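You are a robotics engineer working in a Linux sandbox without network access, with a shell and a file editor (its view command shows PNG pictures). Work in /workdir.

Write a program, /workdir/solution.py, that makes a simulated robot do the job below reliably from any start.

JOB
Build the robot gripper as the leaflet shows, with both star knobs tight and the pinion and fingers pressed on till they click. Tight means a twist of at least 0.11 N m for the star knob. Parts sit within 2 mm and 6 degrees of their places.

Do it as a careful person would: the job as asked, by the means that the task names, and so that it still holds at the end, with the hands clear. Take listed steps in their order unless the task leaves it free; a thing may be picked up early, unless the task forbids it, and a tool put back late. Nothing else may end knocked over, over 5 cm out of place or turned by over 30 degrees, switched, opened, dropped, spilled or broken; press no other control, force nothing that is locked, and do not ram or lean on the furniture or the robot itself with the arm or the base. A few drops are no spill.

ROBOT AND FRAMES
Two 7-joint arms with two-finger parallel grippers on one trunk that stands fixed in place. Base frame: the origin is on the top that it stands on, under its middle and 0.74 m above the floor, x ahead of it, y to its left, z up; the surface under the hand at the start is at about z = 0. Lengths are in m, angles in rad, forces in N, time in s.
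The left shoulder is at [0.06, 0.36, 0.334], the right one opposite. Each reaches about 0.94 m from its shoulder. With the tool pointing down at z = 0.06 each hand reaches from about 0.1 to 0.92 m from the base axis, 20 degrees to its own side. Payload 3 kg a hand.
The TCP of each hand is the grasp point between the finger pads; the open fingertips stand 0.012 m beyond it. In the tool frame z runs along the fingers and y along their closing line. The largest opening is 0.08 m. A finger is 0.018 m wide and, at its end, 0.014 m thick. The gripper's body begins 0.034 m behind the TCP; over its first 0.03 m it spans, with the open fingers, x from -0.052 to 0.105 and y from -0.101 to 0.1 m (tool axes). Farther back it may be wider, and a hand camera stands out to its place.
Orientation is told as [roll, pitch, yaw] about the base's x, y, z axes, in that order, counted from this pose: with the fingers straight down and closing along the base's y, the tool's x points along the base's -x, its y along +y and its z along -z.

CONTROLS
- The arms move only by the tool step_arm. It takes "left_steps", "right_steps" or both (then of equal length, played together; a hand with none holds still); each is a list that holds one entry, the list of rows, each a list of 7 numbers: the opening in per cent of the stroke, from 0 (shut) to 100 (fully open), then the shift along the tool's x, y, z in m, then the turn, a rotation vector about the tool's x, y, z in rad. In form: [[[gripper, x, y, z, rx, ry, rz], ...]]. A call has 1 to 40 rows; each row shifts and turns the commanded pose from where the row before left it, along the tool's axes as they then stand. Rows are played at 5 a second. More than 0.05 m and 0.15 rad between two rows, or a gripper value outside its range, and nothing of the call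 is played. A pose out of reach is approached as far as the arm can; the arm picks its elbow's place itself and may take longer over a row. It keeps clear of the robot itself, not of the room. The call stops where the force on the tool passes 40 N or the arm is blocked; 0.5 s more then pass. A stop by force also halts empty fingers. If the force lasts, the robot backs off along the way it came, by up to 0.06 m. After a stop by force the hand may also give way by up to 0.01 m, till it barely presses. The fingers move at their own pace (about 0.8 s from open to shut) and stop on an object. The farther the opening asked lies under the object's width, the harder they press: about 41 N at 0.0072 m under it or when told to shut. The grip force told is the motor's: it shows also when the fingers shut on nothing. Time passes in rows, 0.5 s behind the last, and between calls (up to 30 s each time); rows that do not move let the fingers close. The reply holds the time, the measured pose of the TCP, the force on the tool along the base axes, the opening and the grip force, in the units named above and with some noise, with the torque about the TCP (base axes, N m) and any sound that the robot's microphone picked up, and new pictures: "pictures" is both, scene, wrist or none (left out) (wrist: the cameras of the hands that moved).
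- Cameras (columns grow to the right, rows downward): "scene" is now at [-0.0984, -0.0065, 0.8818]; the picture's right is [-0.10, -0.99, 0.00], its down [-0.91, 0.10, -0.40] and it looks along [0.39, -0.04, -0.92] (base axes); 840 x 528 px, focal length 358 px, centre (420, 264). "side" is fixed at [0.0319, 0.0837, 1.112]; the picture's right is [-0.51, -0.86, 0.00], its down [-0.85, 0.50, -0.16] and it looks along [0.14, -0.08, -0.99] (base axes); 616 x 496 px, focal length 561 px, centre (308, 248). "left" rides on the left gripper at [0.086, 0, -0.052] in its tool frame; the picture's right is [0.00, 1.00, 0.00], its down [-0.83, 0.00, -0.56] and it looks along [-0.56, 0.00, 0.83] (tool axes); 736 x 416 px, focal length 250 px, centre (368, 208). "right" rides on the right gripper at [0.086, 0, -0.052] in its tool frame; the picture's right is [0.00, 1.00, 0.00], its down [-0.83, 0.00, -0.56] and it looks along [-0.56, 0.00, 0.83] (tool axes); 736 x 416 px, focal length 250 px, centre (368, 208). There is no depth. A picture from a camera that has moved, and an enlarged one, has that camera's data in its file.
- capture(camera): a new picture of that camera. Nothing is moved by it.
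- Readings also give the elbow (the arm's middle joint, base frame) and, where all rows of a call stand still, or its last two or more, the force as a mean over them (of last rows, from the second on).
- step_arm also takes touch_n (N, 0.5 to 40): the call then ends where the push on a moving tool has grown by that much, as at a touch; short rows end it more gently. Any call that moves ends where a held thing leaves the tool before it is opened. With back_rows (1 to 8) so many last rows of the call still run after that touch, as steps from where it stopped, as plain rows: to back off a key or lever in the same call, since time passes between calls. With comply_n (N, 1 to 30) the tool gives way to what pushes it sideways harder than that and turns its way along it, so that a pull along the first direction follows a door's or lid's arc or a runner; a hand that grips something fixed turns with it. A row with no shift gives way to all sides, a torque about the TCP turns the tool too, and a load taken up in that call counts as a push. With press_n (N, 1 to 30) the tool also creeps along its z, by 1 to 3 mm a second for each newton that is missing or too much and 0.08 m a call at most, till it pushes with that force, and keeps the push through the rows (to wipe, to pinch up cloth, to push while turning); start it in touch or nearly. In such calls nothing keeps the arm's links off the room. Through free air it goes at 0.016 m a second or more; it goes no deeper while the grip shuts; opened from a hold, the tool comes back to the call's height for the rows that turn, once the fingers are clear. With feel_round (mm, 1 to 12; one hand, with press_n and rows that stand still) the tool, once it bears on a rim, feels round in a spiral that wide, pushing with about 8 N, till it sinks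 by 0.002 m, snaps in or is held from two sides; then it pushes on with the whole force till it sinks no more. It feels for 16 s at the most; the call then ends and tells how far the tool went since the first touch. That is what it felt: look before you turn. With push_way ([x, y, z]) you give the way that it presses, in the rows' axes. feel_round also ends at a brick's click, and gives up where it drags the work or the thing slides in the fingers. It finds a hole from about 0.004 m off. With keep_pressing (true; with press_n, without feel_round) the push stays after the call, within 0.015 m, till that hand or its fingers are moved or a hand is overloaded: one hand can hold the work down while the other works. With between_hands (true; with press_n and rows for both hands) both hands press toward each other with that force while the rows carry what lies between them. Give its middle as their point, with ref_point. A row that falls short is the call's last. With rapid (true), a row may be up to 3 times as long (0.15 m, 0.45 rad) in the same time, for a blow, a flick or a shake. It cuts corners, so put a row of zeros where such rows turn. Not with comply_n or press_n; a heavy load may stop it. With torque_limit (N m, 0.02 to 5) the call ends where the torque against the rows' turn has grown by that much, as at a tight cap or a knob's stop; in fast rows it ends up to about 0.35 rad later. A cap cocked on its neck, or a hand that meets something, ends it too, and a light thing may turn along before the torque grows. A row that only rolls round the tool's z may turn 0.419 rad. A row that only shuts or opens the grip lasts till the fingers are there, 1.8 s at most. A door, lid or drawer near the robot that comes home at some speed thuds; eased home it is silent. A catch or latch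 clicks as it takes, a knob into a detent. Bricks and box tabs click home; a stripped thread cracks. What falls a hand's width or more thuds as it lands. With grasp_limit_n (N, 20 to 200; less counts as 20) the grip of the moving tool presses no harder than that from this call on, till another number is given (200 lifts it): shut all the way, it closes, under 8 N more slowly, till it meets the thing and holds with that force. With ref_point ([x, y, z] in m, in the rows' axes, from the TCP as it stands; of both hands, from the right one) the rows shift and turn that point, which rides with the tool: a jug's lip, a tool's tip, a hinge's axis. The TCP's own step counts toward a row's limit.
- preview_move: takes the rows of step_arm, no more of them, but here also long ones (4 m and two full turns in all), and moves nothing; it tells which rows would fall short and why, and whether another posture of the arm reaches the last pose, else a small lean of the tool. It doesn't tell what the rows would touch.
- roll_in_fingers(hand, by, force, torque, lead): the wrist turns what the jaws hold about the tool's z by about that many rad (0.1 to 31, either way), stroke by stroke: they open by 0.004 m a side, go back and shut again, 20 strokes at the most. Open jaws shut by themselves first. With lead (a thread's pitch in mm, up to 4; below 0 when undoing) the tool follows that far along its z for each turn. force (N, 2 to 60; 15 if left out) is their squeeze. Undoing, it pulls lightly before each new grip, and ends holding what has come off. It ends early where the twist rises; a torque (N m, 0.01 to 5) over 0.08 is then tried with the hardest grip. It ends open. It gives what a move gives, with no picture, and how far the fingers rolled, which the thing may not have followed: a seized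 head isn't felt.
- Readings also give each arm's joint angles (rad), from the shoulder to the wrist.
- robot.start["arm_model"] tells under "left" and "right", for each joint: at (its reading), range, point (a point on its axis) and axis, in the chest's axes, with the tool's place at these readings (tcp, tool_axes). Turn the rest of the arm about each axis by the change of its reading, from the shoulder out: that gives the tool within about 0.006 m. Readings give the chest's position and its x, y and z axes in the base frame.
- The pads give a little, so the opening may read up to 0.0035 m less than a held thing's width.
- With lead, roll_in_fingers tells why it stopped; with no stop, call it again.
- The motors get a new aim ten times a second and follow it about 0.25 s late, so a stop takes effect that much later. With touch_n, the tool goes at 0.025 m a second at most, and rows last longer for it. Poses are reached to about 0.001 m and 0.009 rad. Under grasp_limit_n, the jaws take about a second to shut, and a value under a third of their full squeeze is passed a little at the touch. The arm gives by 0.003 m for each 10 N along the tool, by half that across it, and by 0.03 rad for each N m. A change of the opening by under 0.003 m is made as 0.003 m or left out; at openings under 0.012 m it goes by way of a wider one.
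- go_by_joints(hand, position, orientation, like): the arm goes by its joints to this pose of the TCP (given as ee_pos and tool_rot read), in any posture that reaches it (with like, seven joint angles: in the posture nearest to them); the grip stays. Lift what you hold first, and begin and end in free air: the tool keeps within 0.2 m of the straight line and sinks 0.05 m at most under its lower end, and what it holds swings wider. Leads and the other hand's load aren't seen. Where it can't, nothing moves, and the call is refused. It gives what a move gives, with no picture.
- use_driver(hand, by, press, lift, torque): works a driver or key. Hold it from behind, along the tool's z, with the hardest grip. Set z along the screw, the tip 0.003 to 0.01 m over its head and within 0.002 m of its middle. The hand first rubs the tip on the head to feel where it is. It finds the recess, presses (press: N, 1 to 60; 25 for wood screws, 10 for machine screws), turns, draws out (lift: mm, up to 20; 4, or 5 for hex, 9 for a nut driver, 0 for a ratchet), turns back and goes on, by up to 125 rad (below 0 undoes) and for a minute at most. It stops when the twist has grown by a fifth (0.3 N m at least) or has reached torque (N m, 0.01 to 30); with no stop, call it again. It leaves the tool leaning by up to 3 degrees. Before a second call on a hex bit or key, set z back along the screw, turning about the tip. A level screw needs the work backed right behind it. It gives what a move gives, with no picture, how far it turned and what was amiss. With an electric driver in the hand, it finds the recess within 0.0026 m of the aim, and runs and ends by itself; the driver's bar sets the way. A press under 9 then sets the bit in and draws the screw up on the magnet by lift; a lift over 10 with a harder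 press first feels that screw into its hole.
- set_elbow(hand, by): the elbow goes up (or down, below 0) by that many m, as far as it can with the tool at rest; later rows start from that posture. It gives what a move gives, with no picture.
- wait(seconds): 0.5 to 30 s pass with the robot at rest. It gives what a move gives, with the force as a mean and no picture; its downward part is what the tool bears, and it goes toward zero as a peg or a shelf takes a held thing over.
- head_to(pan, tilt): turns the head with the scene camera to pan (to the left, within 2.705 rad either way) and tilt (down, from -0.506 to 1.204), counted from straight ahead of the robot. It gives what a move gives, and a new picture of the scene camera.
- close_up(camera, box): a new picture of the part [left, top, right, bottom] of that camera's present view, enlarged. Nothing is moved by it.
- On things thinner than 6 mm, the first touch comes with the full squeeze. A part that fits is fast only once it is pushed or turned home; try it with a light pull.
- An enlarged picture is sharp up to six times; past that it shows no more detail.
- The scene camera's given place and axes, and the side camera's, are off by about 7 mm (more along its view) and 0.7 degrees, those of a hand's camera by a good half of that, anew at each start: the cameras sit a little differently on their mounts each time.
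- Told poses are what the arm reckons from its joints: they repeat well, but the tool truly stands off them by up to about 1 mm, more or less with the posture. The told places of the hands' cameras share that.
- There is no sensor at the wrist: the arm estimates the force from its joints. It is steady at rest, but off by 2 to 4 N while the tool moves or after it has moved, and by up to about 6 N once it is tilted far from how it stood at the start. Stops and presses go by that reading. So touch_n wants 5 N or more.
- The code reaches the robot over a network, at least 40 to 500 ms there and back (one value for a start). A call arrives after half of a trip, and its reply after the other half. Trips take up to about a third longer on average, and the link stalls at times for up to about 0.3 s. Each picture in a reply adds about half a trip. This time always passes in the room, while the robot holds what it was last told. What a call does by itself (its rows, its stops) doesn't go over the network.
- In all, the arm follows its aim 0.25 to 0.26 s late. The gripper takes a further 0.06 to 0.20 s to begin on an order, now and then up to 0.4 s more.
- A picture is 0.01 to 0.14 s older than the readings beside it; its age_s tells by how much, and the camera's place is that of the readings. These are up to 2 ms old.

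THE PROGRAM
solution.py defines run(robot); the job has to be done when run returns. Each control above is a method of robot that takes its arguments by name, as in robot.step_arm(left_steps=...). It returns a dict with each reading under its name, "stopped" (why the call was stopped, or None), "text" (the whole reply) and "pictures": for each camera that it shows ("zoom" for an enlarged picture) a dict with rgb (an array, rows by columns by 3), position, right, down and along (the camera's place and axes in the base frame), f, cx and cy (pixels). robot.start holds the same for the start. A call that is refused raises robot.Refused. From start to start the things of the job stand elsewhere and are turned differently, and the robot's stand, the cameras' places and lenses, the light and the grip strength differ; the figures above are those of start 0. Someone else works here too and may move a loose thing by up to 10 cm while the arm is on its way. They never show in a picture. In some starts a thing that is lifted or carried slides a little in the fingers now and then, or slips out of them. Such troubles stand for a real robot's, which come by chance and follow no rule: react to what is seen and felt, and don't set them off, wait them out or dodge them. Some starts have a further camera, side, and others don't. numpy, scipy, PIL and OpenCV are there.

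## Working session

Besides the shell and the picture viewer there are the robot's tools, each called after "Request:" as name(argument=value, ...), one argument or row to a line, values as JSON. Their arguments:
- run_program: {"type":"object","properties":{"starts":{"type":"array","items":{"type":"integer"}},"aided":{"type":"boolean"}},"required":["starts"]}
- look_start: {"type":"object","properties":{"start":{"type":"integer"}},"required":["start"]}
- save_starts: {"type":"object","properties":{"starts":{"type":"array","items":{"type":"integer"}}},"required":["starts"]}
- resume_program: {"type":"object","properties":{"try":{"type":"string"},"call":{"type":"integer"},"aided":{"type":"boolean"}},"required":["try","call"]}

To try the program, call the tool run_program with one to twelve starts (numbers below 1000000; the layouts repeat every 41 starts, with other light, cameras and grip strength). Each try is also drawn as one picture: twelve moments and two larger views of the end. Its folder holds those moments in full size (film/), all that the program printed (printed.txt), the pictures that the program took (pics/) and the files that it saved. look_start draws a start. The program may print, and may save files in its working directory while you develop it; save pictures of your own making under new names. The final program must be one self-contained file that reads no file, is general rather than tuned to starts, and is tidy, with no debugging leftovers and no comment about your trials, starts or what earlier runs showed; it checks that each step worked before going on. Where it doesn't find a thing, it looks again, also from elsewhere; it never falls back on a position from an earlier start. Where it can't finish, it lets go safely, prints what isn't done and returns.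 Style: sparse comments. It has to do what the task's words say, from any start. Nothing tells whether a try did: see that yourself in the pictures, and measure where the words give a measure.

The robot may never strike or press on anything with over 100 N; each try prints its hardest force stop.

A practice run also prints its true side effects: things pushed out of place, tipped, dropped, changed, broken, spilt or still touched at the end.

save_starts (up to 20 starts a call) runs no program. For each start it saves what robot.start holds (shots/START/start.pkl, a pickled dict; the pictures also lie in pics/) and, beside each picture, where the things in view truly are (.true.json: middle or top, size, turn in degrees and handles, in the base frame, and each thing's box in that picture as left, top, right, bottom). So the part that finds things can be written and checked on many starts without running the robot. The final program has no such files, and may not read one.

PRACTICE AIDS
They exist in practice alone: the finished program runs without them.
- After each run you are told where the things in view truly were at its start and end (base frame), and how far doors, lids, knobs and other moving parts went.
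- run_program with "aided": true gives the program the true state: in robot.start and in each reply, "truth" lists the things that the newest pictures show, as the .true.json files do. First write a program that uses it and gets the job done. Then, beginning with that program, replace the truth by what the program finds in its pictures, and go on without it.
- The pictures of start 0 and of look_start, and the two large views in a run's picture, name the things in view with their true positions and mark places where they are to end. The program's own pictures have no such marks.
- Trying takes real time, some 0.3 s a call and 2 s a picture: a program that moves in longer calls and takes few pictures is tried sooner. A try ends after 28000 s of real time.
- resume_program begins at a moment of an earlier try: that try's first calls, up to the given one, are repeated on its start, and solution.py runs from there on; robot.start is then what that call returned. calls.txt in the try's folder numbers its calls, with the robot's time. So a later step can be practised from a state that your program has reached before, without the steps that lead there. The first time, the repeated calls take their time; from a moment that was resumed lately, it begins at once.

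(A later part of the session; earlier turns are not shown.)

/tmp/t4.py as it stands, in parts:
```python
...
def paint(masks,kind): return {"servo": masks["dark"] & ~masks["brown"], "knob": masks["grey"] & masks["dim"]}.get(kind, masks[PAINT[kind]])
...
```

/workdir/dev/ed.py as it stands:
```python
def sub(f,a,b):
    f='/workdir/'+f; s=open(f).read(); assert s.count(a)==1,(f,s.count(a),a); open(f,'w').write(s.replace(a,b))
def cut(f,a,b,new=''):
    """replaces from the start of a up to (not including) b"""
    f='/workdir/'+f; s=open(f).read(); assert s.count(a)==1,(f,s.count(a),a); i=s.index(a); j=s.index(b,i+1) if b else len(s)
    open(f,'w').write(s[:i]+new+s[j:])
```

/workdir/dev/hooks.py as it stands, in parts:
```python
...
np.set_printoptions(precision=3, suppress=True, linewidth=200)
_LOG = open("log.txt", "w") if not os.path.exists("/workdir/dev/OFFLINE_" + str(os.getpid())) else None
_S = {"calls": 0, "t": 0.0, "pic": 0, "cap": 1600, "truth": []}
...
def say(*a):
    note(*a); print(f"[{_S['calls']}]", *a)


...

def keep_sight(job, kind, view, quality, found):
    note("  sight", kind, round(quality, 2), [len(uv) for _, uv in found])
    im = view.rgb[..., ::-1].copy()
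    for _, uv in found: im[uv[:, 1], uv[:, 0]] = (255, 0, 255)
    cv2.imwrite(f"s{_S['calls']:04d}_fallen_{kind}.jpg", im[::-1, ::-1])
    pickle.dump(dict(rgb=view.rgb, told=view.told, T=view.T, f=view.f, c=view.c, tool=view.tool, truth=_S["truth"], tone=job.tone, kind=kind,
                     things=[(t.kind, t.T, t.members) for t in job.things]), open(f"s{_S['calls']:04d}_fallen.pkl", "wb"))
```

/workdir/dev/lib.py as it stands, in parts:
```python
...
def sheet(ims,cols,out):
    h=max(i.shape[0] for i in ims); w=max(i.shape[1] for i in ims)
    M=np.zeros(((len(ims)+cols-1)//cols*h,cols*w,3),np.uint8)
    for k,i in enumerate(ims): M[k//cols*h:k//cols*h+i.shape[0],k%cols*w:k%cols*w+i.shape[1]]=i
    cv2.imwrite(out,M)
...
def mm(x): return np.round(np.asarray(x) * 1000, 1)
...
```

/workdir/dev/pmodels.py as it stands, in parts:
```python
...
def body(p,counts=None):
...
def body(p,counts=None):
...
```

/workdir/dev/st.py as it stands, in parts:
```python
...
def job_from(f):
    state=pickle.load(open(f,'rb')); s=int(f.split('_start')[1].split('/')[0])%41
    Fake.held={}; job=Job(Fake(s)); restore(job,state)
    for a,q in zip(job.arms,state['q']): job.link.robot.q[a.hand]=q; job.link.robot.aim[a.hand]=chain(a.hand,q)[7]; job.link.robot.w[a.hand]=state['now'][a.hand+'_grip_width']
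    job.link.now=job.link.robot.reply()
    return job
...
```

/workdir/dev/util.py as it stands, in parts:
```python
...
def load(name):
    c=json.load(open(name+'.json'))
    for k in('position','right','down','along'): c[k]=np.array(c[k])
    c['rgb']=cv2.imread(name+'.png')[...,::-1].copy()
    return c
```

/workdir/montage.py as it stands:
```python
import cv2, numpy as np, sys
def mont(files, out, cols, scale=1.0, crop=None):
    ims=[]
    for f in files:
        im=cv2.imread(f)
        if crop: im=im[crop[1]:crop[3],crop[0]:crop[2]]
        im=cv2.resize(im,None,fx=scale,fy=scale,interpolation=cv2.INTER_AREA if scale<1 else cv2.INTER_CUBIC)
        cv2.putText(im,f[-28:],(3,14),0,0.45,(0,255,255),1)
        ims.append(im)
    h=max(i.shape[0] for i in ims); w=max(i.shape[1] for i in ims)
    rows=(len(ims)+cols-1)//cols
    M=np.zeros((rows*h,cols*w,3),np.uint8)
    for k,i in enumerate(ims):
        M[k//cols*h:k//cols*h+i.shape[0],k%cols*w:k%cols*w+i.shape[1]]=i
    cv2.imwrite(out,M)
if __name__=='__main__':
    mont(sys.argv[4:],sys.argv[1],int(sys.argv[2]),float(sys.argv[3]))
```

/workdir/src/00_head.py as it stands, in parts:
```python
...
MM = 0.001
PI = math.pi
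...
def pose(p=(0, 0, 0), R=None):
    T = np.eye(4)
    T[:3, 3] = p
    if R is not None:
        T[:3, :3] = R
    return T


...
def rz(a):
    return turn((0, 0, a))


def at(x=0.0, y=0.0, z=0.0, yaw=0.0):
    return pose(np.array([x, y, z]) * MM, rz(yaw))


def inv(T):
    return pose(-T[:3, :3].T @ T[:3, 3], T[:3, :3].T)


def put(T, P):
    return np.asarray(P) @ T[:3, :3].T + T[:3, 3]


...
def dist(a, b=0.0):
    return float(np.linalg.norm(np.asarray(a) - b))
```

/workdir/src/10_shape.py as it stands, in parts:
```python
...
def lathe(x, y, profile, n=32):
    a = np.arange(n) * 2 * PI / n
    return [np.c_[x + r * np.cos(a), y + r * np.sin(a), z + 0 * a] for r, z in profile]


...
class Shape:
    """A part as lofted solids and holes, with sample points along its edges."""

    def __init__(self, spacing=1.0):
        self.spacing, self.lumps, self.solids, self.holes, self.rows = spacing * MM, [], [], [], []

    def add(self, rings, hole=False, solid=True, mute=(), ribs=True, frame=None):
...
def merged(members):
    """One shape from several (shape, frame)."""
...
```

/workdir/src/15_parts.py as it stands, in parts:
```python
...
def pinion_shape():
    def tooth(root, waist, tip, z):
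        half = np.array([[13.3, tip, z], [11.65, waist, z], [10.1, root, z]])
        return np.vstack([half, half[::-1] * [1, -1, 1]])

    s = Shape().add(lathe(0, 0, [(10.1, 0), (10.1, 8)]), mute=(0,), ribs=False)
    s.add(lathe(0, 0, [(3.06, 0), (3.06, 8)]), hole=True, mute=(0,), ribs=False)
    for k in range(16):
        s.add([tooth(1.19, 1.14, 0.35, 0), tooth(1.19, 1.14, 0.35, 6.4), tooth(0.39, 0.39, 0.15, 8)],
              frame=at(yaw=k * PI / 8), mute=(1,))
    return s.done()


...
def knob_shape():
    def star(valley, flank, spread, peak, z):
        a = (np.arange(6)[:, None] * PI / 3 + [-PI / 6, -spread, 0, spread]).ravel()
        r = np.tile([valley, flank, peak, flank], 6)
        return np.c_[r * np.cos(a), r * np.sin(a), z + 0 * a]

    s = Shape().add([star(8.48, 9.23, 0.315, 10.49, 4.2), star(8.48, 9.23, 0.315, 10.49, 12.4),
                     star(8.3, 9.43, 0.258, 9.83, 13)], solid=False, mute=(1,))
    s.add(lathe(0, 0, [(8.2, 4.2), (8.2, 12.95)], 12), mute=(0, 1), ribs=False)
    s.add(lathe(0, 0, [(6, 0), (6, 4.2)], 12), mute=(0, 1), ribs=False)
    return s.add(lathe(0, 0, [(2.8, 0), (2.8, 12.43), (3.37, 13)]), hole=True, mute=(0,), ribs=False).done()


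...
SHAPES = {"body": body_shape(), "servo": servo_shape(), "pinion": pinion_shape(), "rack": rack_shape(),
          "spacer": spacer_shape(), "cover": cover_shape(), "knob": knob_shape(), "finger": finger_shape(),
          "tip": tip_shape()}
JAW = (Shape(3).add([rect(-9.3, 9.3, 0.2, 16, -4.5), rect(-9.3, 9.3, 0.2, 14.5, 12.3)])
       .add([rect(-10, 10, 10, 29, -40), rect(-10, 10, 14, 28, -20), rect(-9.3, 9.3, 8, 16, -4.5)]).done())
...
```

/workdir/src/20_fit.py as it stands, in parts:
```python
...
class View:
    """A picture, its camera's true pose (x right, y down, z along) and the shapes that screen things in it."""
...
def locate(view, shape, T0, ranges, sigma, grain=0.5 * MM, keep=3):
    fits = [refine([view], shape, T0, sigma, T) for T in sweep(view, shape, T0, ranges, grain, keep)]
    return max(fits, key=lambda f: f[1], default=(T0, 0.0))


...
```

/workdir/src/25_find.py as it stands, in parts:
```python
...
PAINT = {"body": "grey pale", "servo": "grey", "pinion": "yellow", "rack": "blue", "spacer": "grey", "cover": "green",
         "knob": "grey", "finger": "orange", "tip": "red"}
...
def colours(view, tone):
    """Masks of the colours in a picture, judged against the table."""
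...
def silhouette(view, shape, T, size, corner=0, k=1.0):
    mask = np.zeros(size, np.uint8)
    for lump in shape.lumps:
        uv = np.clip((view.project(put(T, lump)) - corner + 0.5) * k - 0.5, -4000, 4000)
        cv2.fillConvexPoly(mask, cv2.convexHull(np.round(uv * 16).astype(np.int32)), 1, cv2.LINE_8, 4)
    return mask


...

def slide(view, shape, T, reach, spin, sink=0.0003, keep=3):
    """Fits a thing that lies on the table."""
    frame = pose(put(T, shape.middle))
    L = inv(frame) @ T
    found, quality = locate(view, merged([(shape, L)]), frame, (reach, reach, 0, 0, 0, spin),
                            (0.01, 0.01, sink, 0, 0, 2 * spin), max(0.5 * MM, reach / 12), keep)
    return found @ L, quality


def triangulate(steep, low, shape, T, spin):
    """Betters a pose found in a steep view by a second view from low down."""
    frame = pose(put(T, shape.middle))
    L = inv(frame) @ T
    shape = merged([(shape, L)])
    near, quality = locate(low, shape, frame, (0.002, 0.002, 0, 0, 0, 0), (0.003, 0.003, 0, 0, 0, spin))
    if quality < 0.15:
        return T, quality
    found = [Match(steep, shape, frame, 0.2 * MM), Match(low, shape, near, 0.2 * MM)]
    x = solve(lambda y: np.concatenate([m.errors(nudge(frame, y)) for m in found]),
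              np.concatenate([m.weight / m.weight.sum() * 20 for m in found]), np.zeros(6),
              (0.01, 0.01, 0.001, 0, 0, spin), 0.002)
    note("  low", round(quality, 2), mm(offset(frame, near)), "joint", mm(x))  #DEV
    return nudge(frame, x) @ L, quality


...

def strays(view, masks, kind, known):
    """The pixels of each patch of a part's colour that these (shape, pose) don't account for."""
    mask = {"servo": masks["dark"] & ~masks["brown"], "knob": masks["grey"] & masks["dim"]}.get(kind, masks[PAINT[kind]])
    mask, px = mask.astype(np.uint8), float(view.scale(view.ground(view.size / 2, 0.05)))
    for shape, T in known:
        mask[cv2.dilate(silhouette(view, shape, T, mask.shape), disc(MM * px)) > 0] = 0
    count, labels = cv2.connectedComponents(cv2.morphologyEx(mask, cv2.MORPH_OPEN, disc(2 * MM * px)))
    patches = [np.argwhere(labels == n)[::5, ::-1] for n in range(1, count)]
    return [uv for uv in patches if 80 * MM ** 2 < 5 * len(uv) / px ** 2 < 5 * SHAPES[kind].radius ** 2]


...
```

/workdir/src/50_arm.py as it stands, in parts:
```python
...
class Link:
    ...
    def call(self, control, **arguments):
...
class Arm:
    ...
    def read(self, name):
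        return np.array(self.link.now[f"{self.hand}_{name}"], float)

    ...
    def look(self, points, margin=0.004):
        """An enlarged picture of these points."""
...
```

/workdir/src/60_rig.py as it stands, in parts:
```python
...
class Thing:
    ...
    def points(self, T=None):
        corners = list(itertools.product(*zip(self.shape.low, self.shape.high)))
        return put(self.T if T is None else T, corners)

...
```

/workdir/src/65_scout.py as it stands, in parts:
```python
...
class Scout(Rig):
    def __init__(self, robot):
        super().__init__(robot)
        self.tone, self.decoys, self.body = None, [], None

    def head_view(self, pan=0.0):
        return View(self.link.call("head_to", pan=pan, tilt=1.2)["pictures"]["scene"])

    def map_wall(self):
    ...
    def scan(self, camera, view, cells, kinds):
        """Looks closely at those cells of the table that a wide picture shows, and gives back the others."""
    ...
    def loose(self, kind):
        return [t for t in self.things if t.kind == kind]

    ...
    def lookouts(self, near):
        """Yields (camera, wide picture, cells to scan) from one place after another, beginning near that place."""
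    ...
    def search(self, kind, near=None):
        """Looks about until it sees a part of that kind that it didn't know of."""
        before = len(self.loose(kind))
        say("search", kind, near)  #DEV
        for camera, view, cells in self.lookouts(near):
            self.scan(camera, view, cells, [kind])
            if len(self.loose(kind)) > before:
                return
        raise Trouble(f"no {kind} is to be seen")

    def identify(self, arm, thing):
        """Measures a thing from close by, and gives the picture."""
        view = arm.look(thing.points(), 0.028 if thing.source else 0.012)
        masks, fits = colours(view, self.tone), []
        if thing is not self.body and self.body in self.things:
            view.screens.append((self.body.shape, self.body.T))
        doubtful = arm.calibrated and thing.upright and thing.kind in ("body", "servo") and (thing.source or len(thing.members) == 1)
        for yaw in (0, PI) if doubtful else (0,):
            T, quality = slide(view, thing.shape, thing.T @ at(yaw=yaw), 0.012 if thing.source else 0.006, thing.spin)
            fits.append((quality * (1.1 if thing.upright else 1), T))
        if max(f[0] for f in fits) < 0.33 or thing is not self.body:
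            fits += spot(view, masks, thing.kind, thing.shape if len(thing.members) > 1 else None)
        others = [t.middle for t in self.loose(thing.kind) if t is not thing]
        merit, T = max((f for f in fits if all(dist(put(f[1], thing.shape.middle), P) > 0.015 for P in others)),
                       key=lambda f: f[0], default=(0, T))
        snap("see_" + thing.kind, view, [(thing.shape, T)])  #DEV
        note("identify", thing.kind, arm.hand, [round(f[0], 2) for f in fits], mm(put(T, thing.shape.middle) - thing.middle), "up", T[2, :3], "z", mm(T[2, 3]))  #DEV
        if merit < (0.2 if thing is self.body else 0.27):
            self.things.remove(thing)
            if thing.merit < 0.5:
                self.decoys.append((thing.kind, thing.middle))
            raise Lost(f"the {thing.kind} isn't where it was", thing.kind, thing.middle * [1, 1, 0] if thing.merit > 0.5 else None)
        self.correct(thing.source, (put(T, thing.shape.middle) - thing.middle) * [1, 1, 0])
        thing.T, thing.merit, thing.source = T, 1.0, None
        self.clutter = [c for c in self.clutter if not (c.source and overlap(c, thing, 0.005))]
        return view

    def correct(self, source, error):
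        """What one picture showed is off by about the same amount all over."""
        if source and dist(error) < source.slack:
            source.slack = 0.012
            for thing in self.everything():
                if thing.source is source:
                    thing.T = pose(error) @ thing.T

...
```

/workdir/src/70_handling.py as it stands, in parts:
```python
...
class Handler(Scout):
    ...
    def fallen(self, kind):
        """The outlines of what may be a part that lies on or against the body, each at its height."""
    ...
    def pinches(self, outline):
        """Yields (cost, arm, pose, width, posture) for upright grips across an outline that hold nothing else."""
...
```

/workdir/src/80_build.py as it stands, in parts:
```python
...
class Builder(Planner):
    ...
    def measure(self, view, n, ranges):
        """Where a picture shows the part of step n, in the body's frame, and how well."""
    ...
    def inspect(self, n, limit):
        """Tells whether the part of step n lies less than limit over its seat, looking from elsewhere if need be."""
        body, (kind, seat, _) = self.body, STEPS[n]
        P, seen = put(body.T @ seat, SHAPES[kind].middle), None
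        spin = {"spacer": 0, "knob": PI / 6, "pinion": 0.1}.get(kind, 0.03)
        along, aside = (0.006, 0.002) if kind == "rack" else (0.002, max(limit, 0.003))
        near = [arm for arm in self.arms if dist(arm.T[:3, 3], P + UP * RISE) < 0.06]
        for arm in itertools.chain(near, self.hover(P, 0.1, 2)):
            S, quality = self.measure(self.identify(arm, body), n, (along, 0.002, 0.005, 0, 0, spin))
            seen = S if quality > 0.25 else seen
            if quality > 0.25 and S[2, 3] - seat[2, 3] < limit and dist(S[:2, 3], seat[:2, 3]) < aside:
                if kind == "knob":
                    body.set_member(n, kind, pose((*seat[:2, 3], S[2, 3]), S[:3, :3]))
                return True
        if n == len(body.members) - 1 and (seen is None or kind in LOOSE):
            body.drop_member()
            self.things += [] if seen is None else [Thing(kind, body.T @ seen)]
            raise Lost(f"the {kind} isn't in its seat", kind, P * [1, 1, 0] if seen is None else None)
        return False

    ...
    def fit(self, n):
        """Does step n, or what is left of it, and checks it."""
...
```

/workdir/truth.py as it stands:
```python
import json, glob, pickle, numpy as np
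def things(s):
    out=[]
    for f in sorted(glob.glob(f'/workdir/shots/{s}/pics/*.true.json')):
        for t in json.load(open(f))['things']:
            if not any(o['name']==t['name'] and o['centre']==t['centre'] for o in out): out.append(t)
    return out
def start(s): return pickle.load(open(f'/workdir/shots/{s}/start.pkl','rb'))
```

```bash
cd /workdir; lg(){ awk -v a=$2 -v b=$3 '{n=substr($1,2)+0} n>=a && n<=b' runs/$1/log.txt | grep -v "stops so far: [0-9]*, the hardest at [0-9]* N$" | cut -c1-200; }; lg 032_start63 394 510 | grep -v "swing\|rows\|refit\|> " | head -70; ls runs/032_start63/s04[4-9]*see_knob.jpg; cat /tmp/mock1.txt
```

```text
[394 t1043] TROUBLE Lost('the knob slipped out of the right hand') 
[395 t1045] search knob [ 0.415 -0.062  0.   ]
[400 t1052]   seen knob 0.57 [0.37  0.102 0.009] up [0.    1.    0.002] -90
[401 t1052]   shift knob 141 0 0 []
[403 t1057] identify knob right [np.float64(0.5), np.float64(0.5)] [-2.3  0.5 -0. ] up [0.    1.    0.002] z 9.1
[403 t1057]   shift knob 141 0 0 []
[403 t1057]   shift finger 298 446 4 [np.float64(2.7), np.float64(2.7), np.float64(2.7), np.float64(2.7), np.float64(2.8)]
[406 t1069] identify finger right [np.float64(0.73), np.float64(0.76)] [ 2.9 -6.1 -0.6] up [-0.994  0.    -0.113] z 9.6
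[408 t1074]   low 0.7 [ 0.1 -0.5  0.   0.   0.   1.6] joint [-0.3 -0.5  0.   0.   0.   2.5]
[410 t1076]   shut finger 0.0133 0.59 [ 0.1  0.9 -0.5  7.1  0.   0.8] hold [ 0.1  0.8 -0.1  8.2  1.1  1.5]
[416 t1091]   put finger [ 0.5  0.3  0.2  1.9  1.5 -0.3] height 0.4 [-1.3 -1.9  2.1]
[418 t1094]   shift knob 141 0 0 []
[418 t1094]   shift body 270 236 9 [np.float64(3.5), np.float64(3.7), np.float64(3.8), np.float64(3.9), np.float64(4.0)]
[422 t1109] identify body right [np.float64(0.49)] [1.5 1.2 0.3] up [0. 0. 1.] z -1.2
[425 t1115]   low 0.31 [-0.5  0.3  0.   0.   0.  -2.3] joint [-0.2  0.1  0.3  0.   0.  -2.5]
[427 t1119]   shut body 0.0558 0.35 [-0.  -0.7  0.   0.   0.   0.3] hold [ 0.1 -0.3  0.3  1.2  1.9 -0. ]
[431 t1131]   put body [-0.5  0.5 -0.4 -1.2  1.9 -4. ] height 0.4 [-0.5  0.   0.4]
[433 t1134]   shift knob 141 245 5 [np.float64(11.9), np.float64(11.8), np.float64(13.0), np.float64(11.7), np.float64(11.0)]
[436 t1142] identify knob right [np.float64(0.57), np.float64(0.24)] [-0.1  0.4  0. ] up [0.    1.    0.002] z 9.1
[439 t1148]   low 0.49 [-0.3 -0.1  0.   0.   0.  -8.6] joint [ 0.2 -0.   0.3  0.   0.  -6.5]
[441 t1150]   shut knob 0.0184 0.35 [ 1.   0.  -0.3  0.  22.9  0. ] hold [ 0.8 -0.4 -0.3 -0.3 18.6 -4.4]
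[443 t1155] TROUBLE Lost('the knob slipped out of the right hand') 
[447 t1162]   sight knob 0.5 []
[449 t1169]   sight knob 0.58 [76, 75]
[449 t1169] search knob [0.359 0.18  0.   ]
[452 t1173]   seen knob 0.47 [0.33  0.335 0.007] up [-0. -0.  1.] 162
[457 t1183] identify knob right [np.float64(0.22), np.float64(0.38)] [-1.3 -0.5 -0.1] up [-0.  0. -1.] z 12.9
[457 t1183]   shift knob 163 522 8 [np.float64(13.6), np.float64(11.6), np.float64(11.8), np.float64(13.8), np.float64(11.8)]
[461 t1200] identify knob right [np.float64(0.6), np.float64(0.59)] [ 0.2  0.6 -0. ] up [-0.  0. -1.] z 12.8
[463 t1205]   low 0.52 [ 0.5 -0.3  0.   0.   0.   3.4] joint [ 0.2 -0.2  0.   0.   0.   4.4]
[465 t1207]   shut knob 0.018 0.48 [ 0.3 -0.1  0.  -0.   0.   1.8] hold [ 0.2  0.4 -0.8  1.3  1.2 -4.9]
[470 t1220]   put knob [ 0.6 -0.1 -0.4  0.9 -3.3 -2.3] height 0.7 [-0.7  0.6  2.1]
[472 t1223]   shift knob 141 397 6 [np.float64(9.6), np.float64(10.5), np.float64(9.5), np.float64(8.9), np.float64(11.6)]
[475 t1234] identify knob right [np.float64(0.21), np.float64(0.19)] [ 3.  -1.4 -0. ] up [0.    1.    0.002] z 9.1
[475 t1234] TROUBLE Lost("the knob isn't where it was") 
[478 t1239]   sight knob 0.57 [91, 75, 96]
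[480 t1246]   sight knob 0.49 [96]
[480 t1246]   stray 91 96 gap 2.3 [  96.5 -144.2   17.6]
[480 t1246]   stray 75 96 gap 88.9 [ 40.4 -63.4 110.6]
[480 t1246]   stray 96 96 gap 250.7 [-24.3  11.1 110.6]
[480 t1246] search knob [0.28 0.22 0.  ]
[483 t1250]   seen knob 0.52 [0.282 0.219 0.009] up [0.    1.    0.002] -59
[484 t1250]   seen knob 0.56 [0.282 0.219 0.009] up [0.    1.    0.002] -58
[484 t1250]   shift knob 141 413 5 [np.float64(9.5), np.float64(10.2), np.float64(10.1), np.float64(12.3), np.float64(10.2)]
[487 t1265] identify knob right [np.float64(0.22), np.float64(0.24)] [-4.2 -2.4 -2.6] up [-0.  0. -1.] z 13.0
[487 t1265] TROUBLE Lost("the knob isn't where it was") 
[490 t1270]   sight knob 0.43 [251]
[492 t1277]   sight knob 0.48 [703]
[492 t1277]   stray 251 703 gap 160.6 [ 32.2   5.1 110.3]
[492 t1277] search knob [0.282 0.219 0.   ]
[495 t1281]   seen knob 0.46 [0.284 0.217 0.009] up [0.    1.    0.002] -63
[496 t1281]   seen knob 0.49 [0.283 0.217 0.009] up [0.    1.    0.002] -63
[496 t1281]   shift knob 141 452 4 [np.float64(9.5), np.float64(10.2), np.float64(10.2), np.float64(9.5), np.float64(9.8)]
[499 t1295] identify knob right [np.float64(0.2), np.float64(0.2)] [-0.4  1.2  0. ] up [0.    1.    0.002] z 9.1
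[499 t1295] TROUBLE Lost("the knob isn't where it was") 
[503 t1302]   sight knob 0.57 [100, 74, 73]
[505 t1309]   sight knob 0.51 [51, 96]
[505 t1309]   stray 100 51 gap 166.6 [ 41.7 -57.4 110.7]
[505 t1309]   stray 100 96 gap 1.8 [  96.8 -144.6   16.7]
[505 t1309]   stray 74 51 gap 88.9 [ 5.5 -0.5  5.7]
[505 t1309]   stray 74 96 gap 89.1 [ 40.2 -63.7 110.7]
[505 t1309]   stray 73 51 gap 124.7 [-67.1  74.7 110.7]
[505 t1309]   stray 73 96 gap 251.1 [-16.5  -3.7 110.7]
[505 t1309] search knob None
runs/032_start63/s0457_see_knob.jpg
runs/032_start63/s0461_see_knob.jpg
runs/032_start63/s0475_see_knob.jpg
runs/032_start63/s0487_see_knob.jpg
runs/032_start63/s0499_see_knob.jpg
```

```bash
cd /workdir; python montage.py v/a.png 2 0.8 runs/032_start63/s04{36,57,75,87,99}_see_knob.jpg runs/032_start63/s0439_low_knob.jpg; cat /tmp/mock1.txt; ps aux | grep mock | head -5
```

```text
agent    10722  0.0  0.1   5260  4256 ?        S    00:48   0:00 bash dev/allmock.sh 3 28 6 13 14 15 22 37 9 36
agent    10730  0.0  0.0   7696  3220 ?        S    00:48   0:00 timeout 1500 xargs -P2 -n1 python dev/mock.py
agent    10734  0.0  0.0   3528  2412 ?        S    00:48   0:00 xargs -P2 -n1 python dev/mock.py
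```

View /workdir/v/a.png

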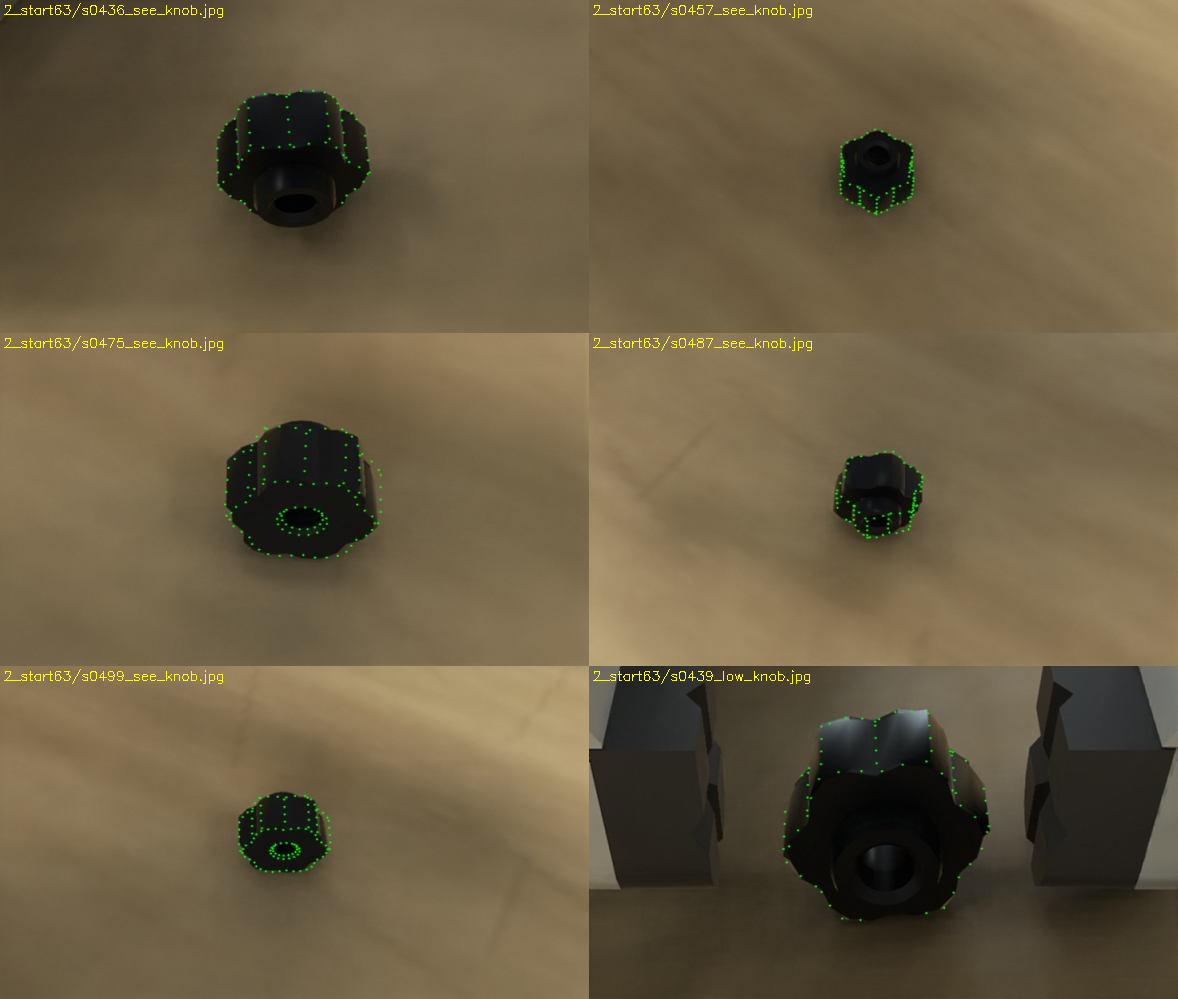

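```bash
cd /workdir; lg(){ awk -v a=$2 -v b=$3 '{n=substr($1,2)+0} n>=a && n<=b' runs/$1/log.txt | grep -v "stops so far: [0-9]*, the hardest at [0-9]* N$" | cut -c1-170; }; lg 032_start68 1 186 | grep -E "servo|TROUBLE" | head -20; lg 032_start68 300 600 | grep -E "spacer|TROUBLE" | head -30; python - <<'EOF'
import pickle,glob
for f in sorted(glob.glob('/workdir/runs/032_start68/c*.state'))[:16]:
    s=pickle.load(open(f,'rb')); print(f[-20:],[(t['name'][:6],t['centre'],t['tilt']) for t in s['truth'] if t['name'] in('servo','spacer')])
EOF
python - <<'EOF'
import sys; sys.path.insert(0,'/workdir')
from truth import things
print([(t['name'],t['centre']) for t in things(27)])
EOF
```

```text
[9 t12]   seen servo 0.68 [0.411 0.    0.02 ] up [0. 0. 1.] -58
[16 t12]   seen servo 0.44 [ 0.441 -0.023  0.02 ] up [0. 0. 1.] -60
[65 t198] ## fitting a servo
[65 t198]   shift servo 452 0 0 []
[67 t210] identify servo right [np.float64(0.37), np.float64(0.36), np.float64(0.5)] [11.7 -0.3 -0. ] up [0. 0. 1.] z -0.6
[70 t216] identify servo right [np.float64(0.48), np.float64(0.45), np.float64(0.49)] [ 1.6 -1.2  0.3] up [0. 0. 1.] z -0.4
[70 t216] TROUBLE Lost("the servo isn't where it was") 
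[70 t216] search servo [ 0.435 -0.009  0.   ]
[77 t232]   seen servo 0.67 [ 0.437 -0.012  0.02 ] up [0. 0. 1.] -59
[78 t232]   seen servo 0.72 [ 0.437 -0.011  0.02 ] up [0. 0. 1.] -59
[165 t398] TROUBLE Trouble('no servo is to be seen') 
[171 t409] identify servo right [np.float64(0.49), np.float64(0.43), np.float64(0.48)] [-0.8 -0.5 -0. ] up [0. 0. 1.] z -0.6
[176 t418]   shut servo 0.0193 0.35 [ 0.2 -0.4  0.   0.   0.  -0.9] hold [ 0.1 -0.4  0.6  1.2 -4.1  1.7]
[181 t428]   held servo 0.34 0.38 0.2 [-0.2 -0.1  0.2  1.4  6.4  2.4] w 0.0193
[184 t435]   in servo 0 0 [-0.2 -0.2  7.7 -0.8  0.9 -1.3] [-0.3  1.1  1. ]
[326 t717] ## fitting a spacer
[329 t724] identify spacer right [np.float64(0.23), np.float64(0.77)] [-5.   8.6  0. ] up [0. 0. 1.] z -0.4
[329 t724] TROUBLE Lost("the spacer isn't where it was") 
[329 t724] search spacer [ 0.345 -0.076  0.   ]
[342 t749]   seen spacer 0.67 [0.476 0.282 0.009] up [0. 0. 1.] 0
[342 t749]   seen spacer 0.63 [ 0.317 -0.053  0.009] up [0. 0. 1.] 0
[345 t749]   seen spacer 0.69 [ 0.317 -0.053  0.009] up [0. 0. 1.] 0
[350 t766] identify spacer right [np.float64(0.78), np.float64(0.77)] [-2.5 -2.2  0. ] up [0. 0. 1.] z -0.4
[354 t774]   shut spacer 0.0113 0.78 [ 0.2 -0.3  0.   0.   0.   0. ] hold [-0.2 -0.5  0.8 -2.9 -2.2 -0.7]
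[359 t784]   held spacer 0.76 0.81 0.1 [ 0.5 -0.  -0.3 -0.2  5.3  0. ] w 0.0113
[362 t793]   in spacer 0 0 [-0.4  0.1  0.4 -0.9  0.8  3. ] [-0.8  2.1  0.8]
[365 t796]   member spacer 0.61 [   0.3   -0.1   -0.7    0.     0.  -785.4]
[365 t796] ## fitting a spacer
[368 t802] identify spacer right [np.float64(0.11), np.float64(0.27)] [ 45.2 -17.2  -2.8] up [0.998 0.065 0.   ] z 6.0
[368 t802] TROUBLE Lost("the spacer isn't where it was") 
[368 t802] search spacer [0.476 0.282 0.   ]
[463 t974] TROUBLE Trouble('no spacer is to be seen') 
[469 t986] identify spacer right [np.float64(0.08)] [-12.8   7.    0. ] up [0. 0. 1.] z -0.4
[469 t986] TROUBLE Lost("the spacer isn't where it was") 
[469 t986] search spacer [ 0.317 -0.053  0.   ]
[565 t1154] TROUBLE Trouble('no spacer is to be seen') 
[571 t1169] identify spacer right [np.float64(0.75), np.float64(0.74)] [ 5.6  2.2 -0. ] up [0. 0. 1.] z -0.5
[576 t1177]   shut spacer 0.0113 0.72 [ 0.  -0.6  0.   0.   0.   0. ] hold [ 0.3 -0.5 -0.3 -0.1 -4.9 -0.9]
[581 t1187]   held spacer 0.72 0.81 0.1 [ 1.1 -0.  -0.7 -0.4  7.2  0.1] w 0.0113
[584 t1196]   in spacer 0 0 [ 0.  -0.   0.5 -0.1  4.1 -1.6] [-1.8  1.2  1.2]
[587 t1200]   member spacer 0.66 [  -0.    -0.1   -0.6    0.     0.  -785.4]
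rt68/c0000_kit.state []
68/c0065_servo.state [('servo', [0.437, -0.011, 0.021], 0), ('spacer', [0.34, -0.065, 0.009], 0), ('spacer', [0.505, 0.272, 0.009], 0)]
/c0070_trouble.state [('servo', [0.437, -0.011, 0.021], 0), ('spacer', [0.34, -0.065, 0.009], 0), ('spacer', [0.505, 0.272, 0.009], 0)]
/c0165_trouble.state [('servo', [0.437, -0.011, 0.021], 0), ('spacer', [0.34, -0.065, 0.009], 0), ('spacer', [0.505, 0.272, 0.009], 0)]
8/c0187_pinion.state [('servo', [0.334, 0.211, 0.025], 0), ('spacer', [0.34, -0.065, 0.009], 0), ('spacer', [0.505, 0.272, 0.009], 0)]
/c0202_trouble.state [('servo', [0.334, 0.211, 0.025], 0), ('spacer', [0.34, -0.065, 0.009], 0), ('spacer', [0.505, 0.272, 0.009], 0)]
t68/c0232_rack.state [('servo', [0.334, 0.212, 0.025], 0), ('spacer', [0.34, -0.065, 0.009], 0), ('spacer', [0.505, 0.272, 0.009], 0)]
t68/c0255_rack.state [('servo', [0.334, 0.212, 0.025], 0), ('spacer', [0.34, -0.065, 0.009], 0), ('spacer', [0.505, 0.272, 0.009], 0)]
/c0268_trouble.state [('servo', [0.334, 0.212, 0.025], 0), ('spacer', [0.34, -0.065, 0.009], 0), ('spacer', [0.505, 0.272, 0.009], 0)]
8/c0326_spacer.state [('servo', [0.334, 0.211, 0.025], 0), ('spacer', [0.34, -0.065, 0.009], 0), ('spacer', [0.505, 0.272, 0.009], 0)]
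/c0329_trouble.state [('servo', [0.334, 0.211, 0.025], 0), ('spacer', [0.34, -0.065, 0.009], 0), ('spacer', [0.505, 0.272, 0.009], 0)]
8/c0365_spacer.state [('servo', [0.334, 0.211, 0.025], 0), ('spacer', [0.371, 0.276, 0.039], 0), ('spacer', [0.505, 0.272, 0.009], 0)]
/c0368_trouble.state [('servo', [0.334, 0.211, 0.025], 0), ('spacer', [0.371, 0.276, 0.039], 0), ('spacer', [0.505, 0.272, 0.009], 0)]
/c0463_trouble.state [('servo', [0.334, 0.211, 0.025], 0), ('spacer', [0.371, 0.276, 0.039], 0), ('spacer', [0.505, 0.272, 0.009], 0)]
/c0469_trouble.state [('servo', [0.334, 0.211, 0.025], 0), ('spacer', [0.371, 0.276, 0.039], 0), ('spacer', [0.505, 0.272, 0.009], 0)]
/c0565_trouble.state [('servo', [0.334, 0.211, 0.025], 0), ('spacer', [0.371, 0.276, 0.039], 0), ('spacer', [0.505, 0.272, 0.009], 0)]
[('gripper body', [0.189, 0.042, 0.03]), ('servo', [0.437, -0.011, 0.021]), ('slotted cover', [0.425, -0.135, 0.015]), ('toothed rack', [0.412, 0.173, 0.018]), ('spacer', [0.34, -0.065, 0.009]), ('finger tip', [0.348, 0.038, 0.014]), ('toothed rack', [0.306, 0.122, 0.018]), ('spacer', [0.505, 0.272, 0.009]), ('finger tip', [0.162, -0.116, 0.014]), ('pinion', [0.337, 0.345, 0.004]), ('star knob', [0.093, -0.055, 0.007]), ('gripper finger', [0.499, -0.174, 0.007]), ('star knob', [0.329, -0.266, 0.007]), ('gripper finger', [0.278, -0.036, 0.007]), ('leaflet', [0.624, 0.05, 0.133]), ('thumb nut', [0.3, 0.56, 0.007])]
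```

```bash
cd /workdir; cat > /tmp/e1.py <<'EOF'
import sys; sys.path.insert(0,'/workdir/dev')
from ed import *
# rolling parts
sub('src/10_shape.py','''    def __init__(self, spacing=1.0):
        self.spacing, self.lumps, self.solids, self.holes, self.rows = spacing * MM, [], [], [], []
''','''    def __init__(self, spacing=1.0, lobes=0):
        self.spacing, self.lobes, self.lumps, self.solids, self.holes, self.rows = spacing * MM, lobes, [], [], [], []
''')
sub('src/15_parts.py','s = Shape().add(lathe(0, 0, [(10.1, 0)','s = Shape(lobes=16).add(lathe(0, 0, [(10.1, 0)')
sub('src/15_parts.py','''    s = Shape().add([star(8.48, 9.23, 0.315, 10.49, 4.2), star(8.48, 9.23, 0.315, 10.49, 12.4),
                     star(8.3, 9.43, 0.258, 9.83, 13)], solid=False, mute=(1,))''','''    s = Shape(lobes=6).add([star(8.48, 9.23, 0.315, 10.49, 4.2), star(8.48, 9.23, 0.315, 10.49, 12.4),
                            star(8.3, 9.43, 0.258, 9.83, 13)], solid=False, mute=(1,))''')
cut('src/25_find.py','def slide(view','def triangulate','''def slide(view, shape, T, reach, spin, sink=0.0003, keep=3):
    """Fits a thing that lies on the table; a wheel on its rim may have rolled by any angle."""
    frame = pose(put(T, shape.middle))
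    L = inv(frame) @ T
    rolls = np.arange(6) * PI / 3 / shape.lobes if shape.lobes and abs(T[2, 2]) < 0.5 else [0]
    found, quality = max((locate(view, merged([(shape, L @ at(yaw=roll))]), frame, (reach, reach, 0, 0, 0, spin),
                                 (0.01, 0.01, sink, 0, 0, 2 * spin), max(0.5 * MM, reach / 12), keep) for roll in rolls),
                         key=lambda fit: fit[1])
    return found @ L, quality


''')
# colour check
sub('src/25_find.py','''def strays(view, masks, kind, known):
    """The pixels of each patch of a part's colour that these (shape, pose) don't account for."""
    mask = {"servo": masks["dark"] & ~masks["brown"], "knob": masks["grey"] & masks["dim"]}.get(kind, masks[PAINT[kind]])
    mask, px = mask.astype(np.uint8), float''','''def paint(masks, kind):
    """Where a picture has a part's own colour."""
    return {"servo": masks["dark"] & ~masks["brown"], "knob": masks["grey"] & masks["dim"]}.get(kind, masks[PAINT[kind]])


def strays(view, masks, kind, known):
    """The pixels of each patch of a part's colour that these (shape, pose) don't account for."""
    mask, px = paint(masks, kind).astype(np.uint8), float''')
sub('src/80_build.py','''            S, quality = self.measure(self.identify(arm, body), n, (along, 0.002, 0.005, 0, 0, spin))
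            seen = S if quality > 0.25 else seen
            if quality > 0.25 and S[2, 3]''','''            view = self.identify(arm, body)
            S, quality = self.measure(view, n, (along, 0.002, 0.005, 0, 0, spin))
            patch = silhouette(view, SHAPES[kind], body.T @ S, view.size[::-1]) > 0
            if kind in ("spacer", "knob"):
                there = quality > 0.38
            else:
                there = quality > 0.25 and paint(colours(view, self.tone), kind)[patch].mean() > 0.2
            seen = S if there else seen
            if there and S[2, 3]''')
# duplicates
sub('src/65_scout.py','view = arm.look(thing.points(), 0.028 if thing.source else 0.012)','view = arm.look(thing.points(), 0.016 + thing.source.slack if thing.source else 0.012)')
sub('src/65_scout.py','''        others = [t.middle for t in self.loose(thing.kind) if t is not thing]
        merit, T = max((f for f in fits if all(dist(put(f[1], thing.shape.middle), P) > 0.015 for P in others)),
                       key=lambda f: f[0], default=(0, T))
''','''        fits = [(merit, T, [t for t in self.loose(thing.kind) if t is not thing and t is not self.body
                            and dist(t.middle, put(T, thing.shape.middle)) < 0.015]) for merit, T in fits]
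        merit, T, doubles = max(fits, key=lambda f: f[0] / (1 + len(f[2])))
''')
sub('src/65_scout.py','''        self.correct(thing.source, (put(T, thing.shape.middle) - thing.middle) * [1, 1, 0])
''','''        self.correct(thing.source, (put(T, thing.shape.middle) - thing.middle) * [1, 1, 0])
        self.things = [t for t in self.things if t not in doubles]
''')
sub('src/65_scout.py','''            source.slack = 0.012
''','''            source.slack = 0.012
            self.drift = self.drift + error * (source is self.latest)
''')
sub('src/65_scout.py','''        self.tone, self.decoys, self.body = None, [], None

    def head_view(self, pan=0.0):
        return View(self.link.call("head_to", pan=pan, tilt=1.2)["pictures"]["scene"])
''','''        self.tone, self.decoys, self.body, self.latest, self.drift = None, [], None, None, np.zeros(3)

    def head_view(self, pan=0.0):
        """A picture of the scene camera, shifted by as much as its earlier ones were off."""
        picture = self.link.call("head_to", pan=pan, tilt=1.2)["pictures"]["scene"]
        self.latest = View(dict(picture, position=picture["position"] + self.drift))
        return self.latest
''')
sub('src/65_scout.py','''        """Looks about until it sees a part of that kind that it didn't know of."""
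        before = len(self.loose(kind))
        say("search", kind, near)  #DEV
        for camera, view, cells in self.lookouts(near):
            self.scan(camera, view, cells, [kind])
            if len(self.loose(kind)) > before:
                return
''','''        """Looks about for a part of that kind that it didn't know of; only briefly while it knows of another."""
        before = len(self.loose(kind))
        say("search", kind, near)  #DEV
        for k, (camera, view, cells) in enumerate(self.lookouts(near)):
            self.scan(camera, view, cells, [kind])
            if len(self.loose(kind)) > before or before and k > 0:
                return
        self.decoys = []
''')
EOF
python /tmp/e1.py; cat /tmp/mock1.txt; cat /tmp/m0.txt | cut -c1-300; cat dev/diag.py | head -30
```

```text
L3 calls 422 t 755 short 3 cpu 47 | site [0.308 0.126 0.031] -1.1 5.6 | shift body True  [0.34 0.12] 8s | site [0.34  0.12  0.031] -1.57 1.3062721545058391 | shift servo True  [0.38 0.32] 2s | shift knob True  [0.2 0. ] 3s | shift finger True up [0.21 0.02] 8s | shift finger True  [ 0.22 -0.08] 6s |
L28 calls 483 t 886 short 2 cpu 89 | site [0.304 0.157 0.031] 1.27 5.6 | shift body False  [0.3  0.16] 42s | shift servo True  [0.36 0.36] 2s | shift rack True  [0.46 0.3 ] 3s | shift body True  [0.32 0.06] 6s | TROUBLE Trouble("the hands didn't get to the knob together")  | shift finger True  [0.34
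L6 calls 440 t 802 short 0 cpu 49 | site [ 0.349 -0.149  0.031] 1.94 5.6 | shift body True  [ 0.3  -0.12] 20s | site [ 0.3   -0.12   0.031] 2.09 2.7020969515121163 | shift cover False  [ 0.38 -0.32] 0s | shift finger True  [0.3  0.12] 5s | shift finger True  [0.47 0.17] 4s | shift finger True up [0.
L13 calls 432 t 777 short 0 cpu 32 | site [0.12  0.172 0.031] -0.03 None | shift body True  [0.38 0.16] 6s | site [0.38  0.16  0.031] -1.57 0.7193926572347826 | shift rack True  [ 0.34 -0.02] 3s | shift knob True  [ 0.3  -0.06] 2s | shift finger True up [ 0.23 -0.16] 4s | shift finger True up [ 0.19
L14 calls 433 t 777 short 0 cpu 52 | site [ 0.251 -0.272  0.031] -2.02 None | shift body True  [0.28 0.02] 6s | site [0.28  0.02  0.031] 2.09 5.6 | shift body True  [0.26 0.  ] 12s | site [0.26  0.    0.031] 1.57 1.667630959115888 | shift rack True  [0.38 0.2 ] 3s | shift finger True  [0.36 0.2 ] 6s
from mock import *
import mock
def why(job, arm, thing, G, width):
    sp = job.space(arm, width + 0.012, [thing])
    path = [pose(UP * RISE * k) @ G for k in np.linspace(1, 0, 6)]
    room = sp.tool_room(path).min()
    if room <= MM:
        B = carried(np.array(path), sp.tool)
        best = min([(float((clearance(t.boxes(), B[..., :3]) - B[..., 3]).min()), t.kind) for t in job.everything([thing])]
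                   + [(float((clearance(MAST, B[..., :3]) - B[..., 3]).min()), "mast"), (float(ball_gap(B, sp.base).min()), "ownbase"), (float(ball_gap(B, sp.balls).min()), "otherarm"), (float((B[..., 2] - B[..., 3]).min() + 0.002), "floor")])
        return f"{best[1]}{best[0]*1000:.0f}"
    f = [postures(arm.hand, T, margin=0.05) for T in (path[0], path[-1])]
    if not all(len(x) for x in f): return "reach"
    if not sp.stance([path[0], path[-1]]): return f"armroom{sp.arm_room(f[1]).max()*1000:.0f}"
    return "OK"
def make(s):
    Fake.held = {}; job = Job(Fake(s)); populate(job, s)
    for a in job.arms: job.link.robot.q[a.hand] = PARKED[a.hand].copy()
    job.link.now = job.link.robot.reply(); job.find_body()
    return job
if __name__ == "__main__":
    for s in map(int, sys.argv[1:]):
        job = make(s)
        for t in job.things:
            if t.kind == "body" or not t.upright: continue
            res = {a.hand[0]: [why(job, a, t, lifted(G, max(MM - pad_height(G, g.width), 0)), g.width) for g in FITS[t.kind].grips[:4 if t.kind=="tip" else 1 if t.kind in SPINS else 2] for k in range(0, SPINS.get(t.kind, 1), 2 if SPINS.get(t.kind,1) > 8 else 1) for G in [t.T @ at(yaw=2 * PI * k / SPINS.get(t.kind, 1)) @ g.T]] for a in job.arms}
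            if not all("OK" in r for r in res.values()): print(s, t.kind, np.round(t.middle[:2], 2), {k: ("OK" if "OK" in v else sorted(set(v))[:4]) for k, v in res.items()})
```

```bash
cd /workdir; sed -i 's|key=lambda f: f\[0\] / (1 + len(f\[2\])))|key=lambda f: f[0] / (1.5 if f[2] else 1))|' src/65_scout.py; cat > dev/t47.py <<'EOF'
import sys,glob,pickle,re
sys.path.insert(0,'/workdir/dev')
from st import *
def views(d,n):
    fs=[f for f in sorted(glob.glob(f'/workdir/runs/{d}/s*_fallen.pkl')) if int(f[-15:-11])>n][:2]
    out=[]
    for f in fs:
        p=pickle.load(open(f,'rb'))
        v=View(dict(rgb=p['rgb'],position=p['T'][:3,3],right=p['T'][:3,0],down=p['T'][:3,1],along=p['T'][:3,2],f=p['f'],cx=p['c'][0]+.5,cy=p['c'][1]+.5),tool=p['tool'])
        v.screens=[(JAW, p['tool'] @ pose(R=rz(a)) @ pose((0, 0.04, 0))) for a in (0, PI)]
        out.append((v,p))
    return out
CASES=[('032_start55',558),('032_start56',420),('032_start59',257),('032_start59',386),('032_start61',418),('032_start70',111),('032_start60',68),('032_start61',86),('032_start72',71),('032_start57',64)]
def setup(d,n):
    job=job_from(f'/workdir/runs/{d}/c{n:04d}_trouble.state'); V=views(d,n); it=iter(V)
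    class A:
        def look(self,*a): return next(it)[0]
    job.hover=lambda *a: iter([A(),A()])
    return job,V
import lib as L_
exec(open('/workdir/src/25_find.py').read().split('def slide')[1].split('def triangulate')[0].join(['def real_slide','']),vars(L_))
vars(L_)['slide']=L_.real_slide; vars(L_)['keep_sight']=lambda *a:None
if __name__=='__main__':
    ims=[]
    for d,n in CASES:
        job,V=setup(d,n); kind=V[0][1]['kind']
        outs=job.fallen(kind)
        name={v:k for k,v in NAMES.items()}[kind]
        tr=[(mm(put(inv(job.body.T),t['centre'])),t['tilt']) for t in V[1][1]['truth'] if t['name']==name and t['centre'][2]>0.024]
        print(d,kind,tr,[(mm(put(inv(job.body.T),o.mean(0))),len(list(job.pinches(o)))) for o in outs])
        ims+=[cv2.resize(v.rgb[::-1,::-1,::-1],None,fx=0.55,fy=0.55,interpolation=cv2.INTER_AREA) for v,_ in V]
    sheet(ims,4,'/workdir/v/a.png')
EOF
python dev/t47.py 2>&1 | cut -c1-250
```

```text
032_start55 finger [(array([ 8.2, -2.8, 82.2]), 0), (array([30.4, -9.2, 83.2]), 0)] [(array([ 6.1, -5.3, 71.2]), 24)]
032_start56 knob [(array([25.3,  1. , 63.2]), 90), (array([64.3, -0.9, 59.2]), 0)] []
032_start59 knob [(array([-18.1,   4.5,  60.5]), 0)] [(array([-17.6,   3.9,  66.5]), 68)]
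032_start59 knob [(array([64.3, -0.4, 59.8]), 0), (array([31.2,  5. , 59.8]), 0)] []
032_start61 knob [(array([64.7, -1.3, 60.1]), 0), (array([-27.8,  -5.1,  60.1]), 0)] []
032_start70 pinion [(array([16.9, 22.1, 38.7]), 155)] [(array([17.6, 20.8, 36.7]), 0)]
032_start60 servo [(array([33.9, -8.5, 47. ]), 91)] []
032_start61 servo [] [(array([-5.5,  1.2, 32.2]), 0)]
032_start72 servo [] [(array([-10.5,  -1.4,  22.2]), 0)]
032_start57 servo [] []
```

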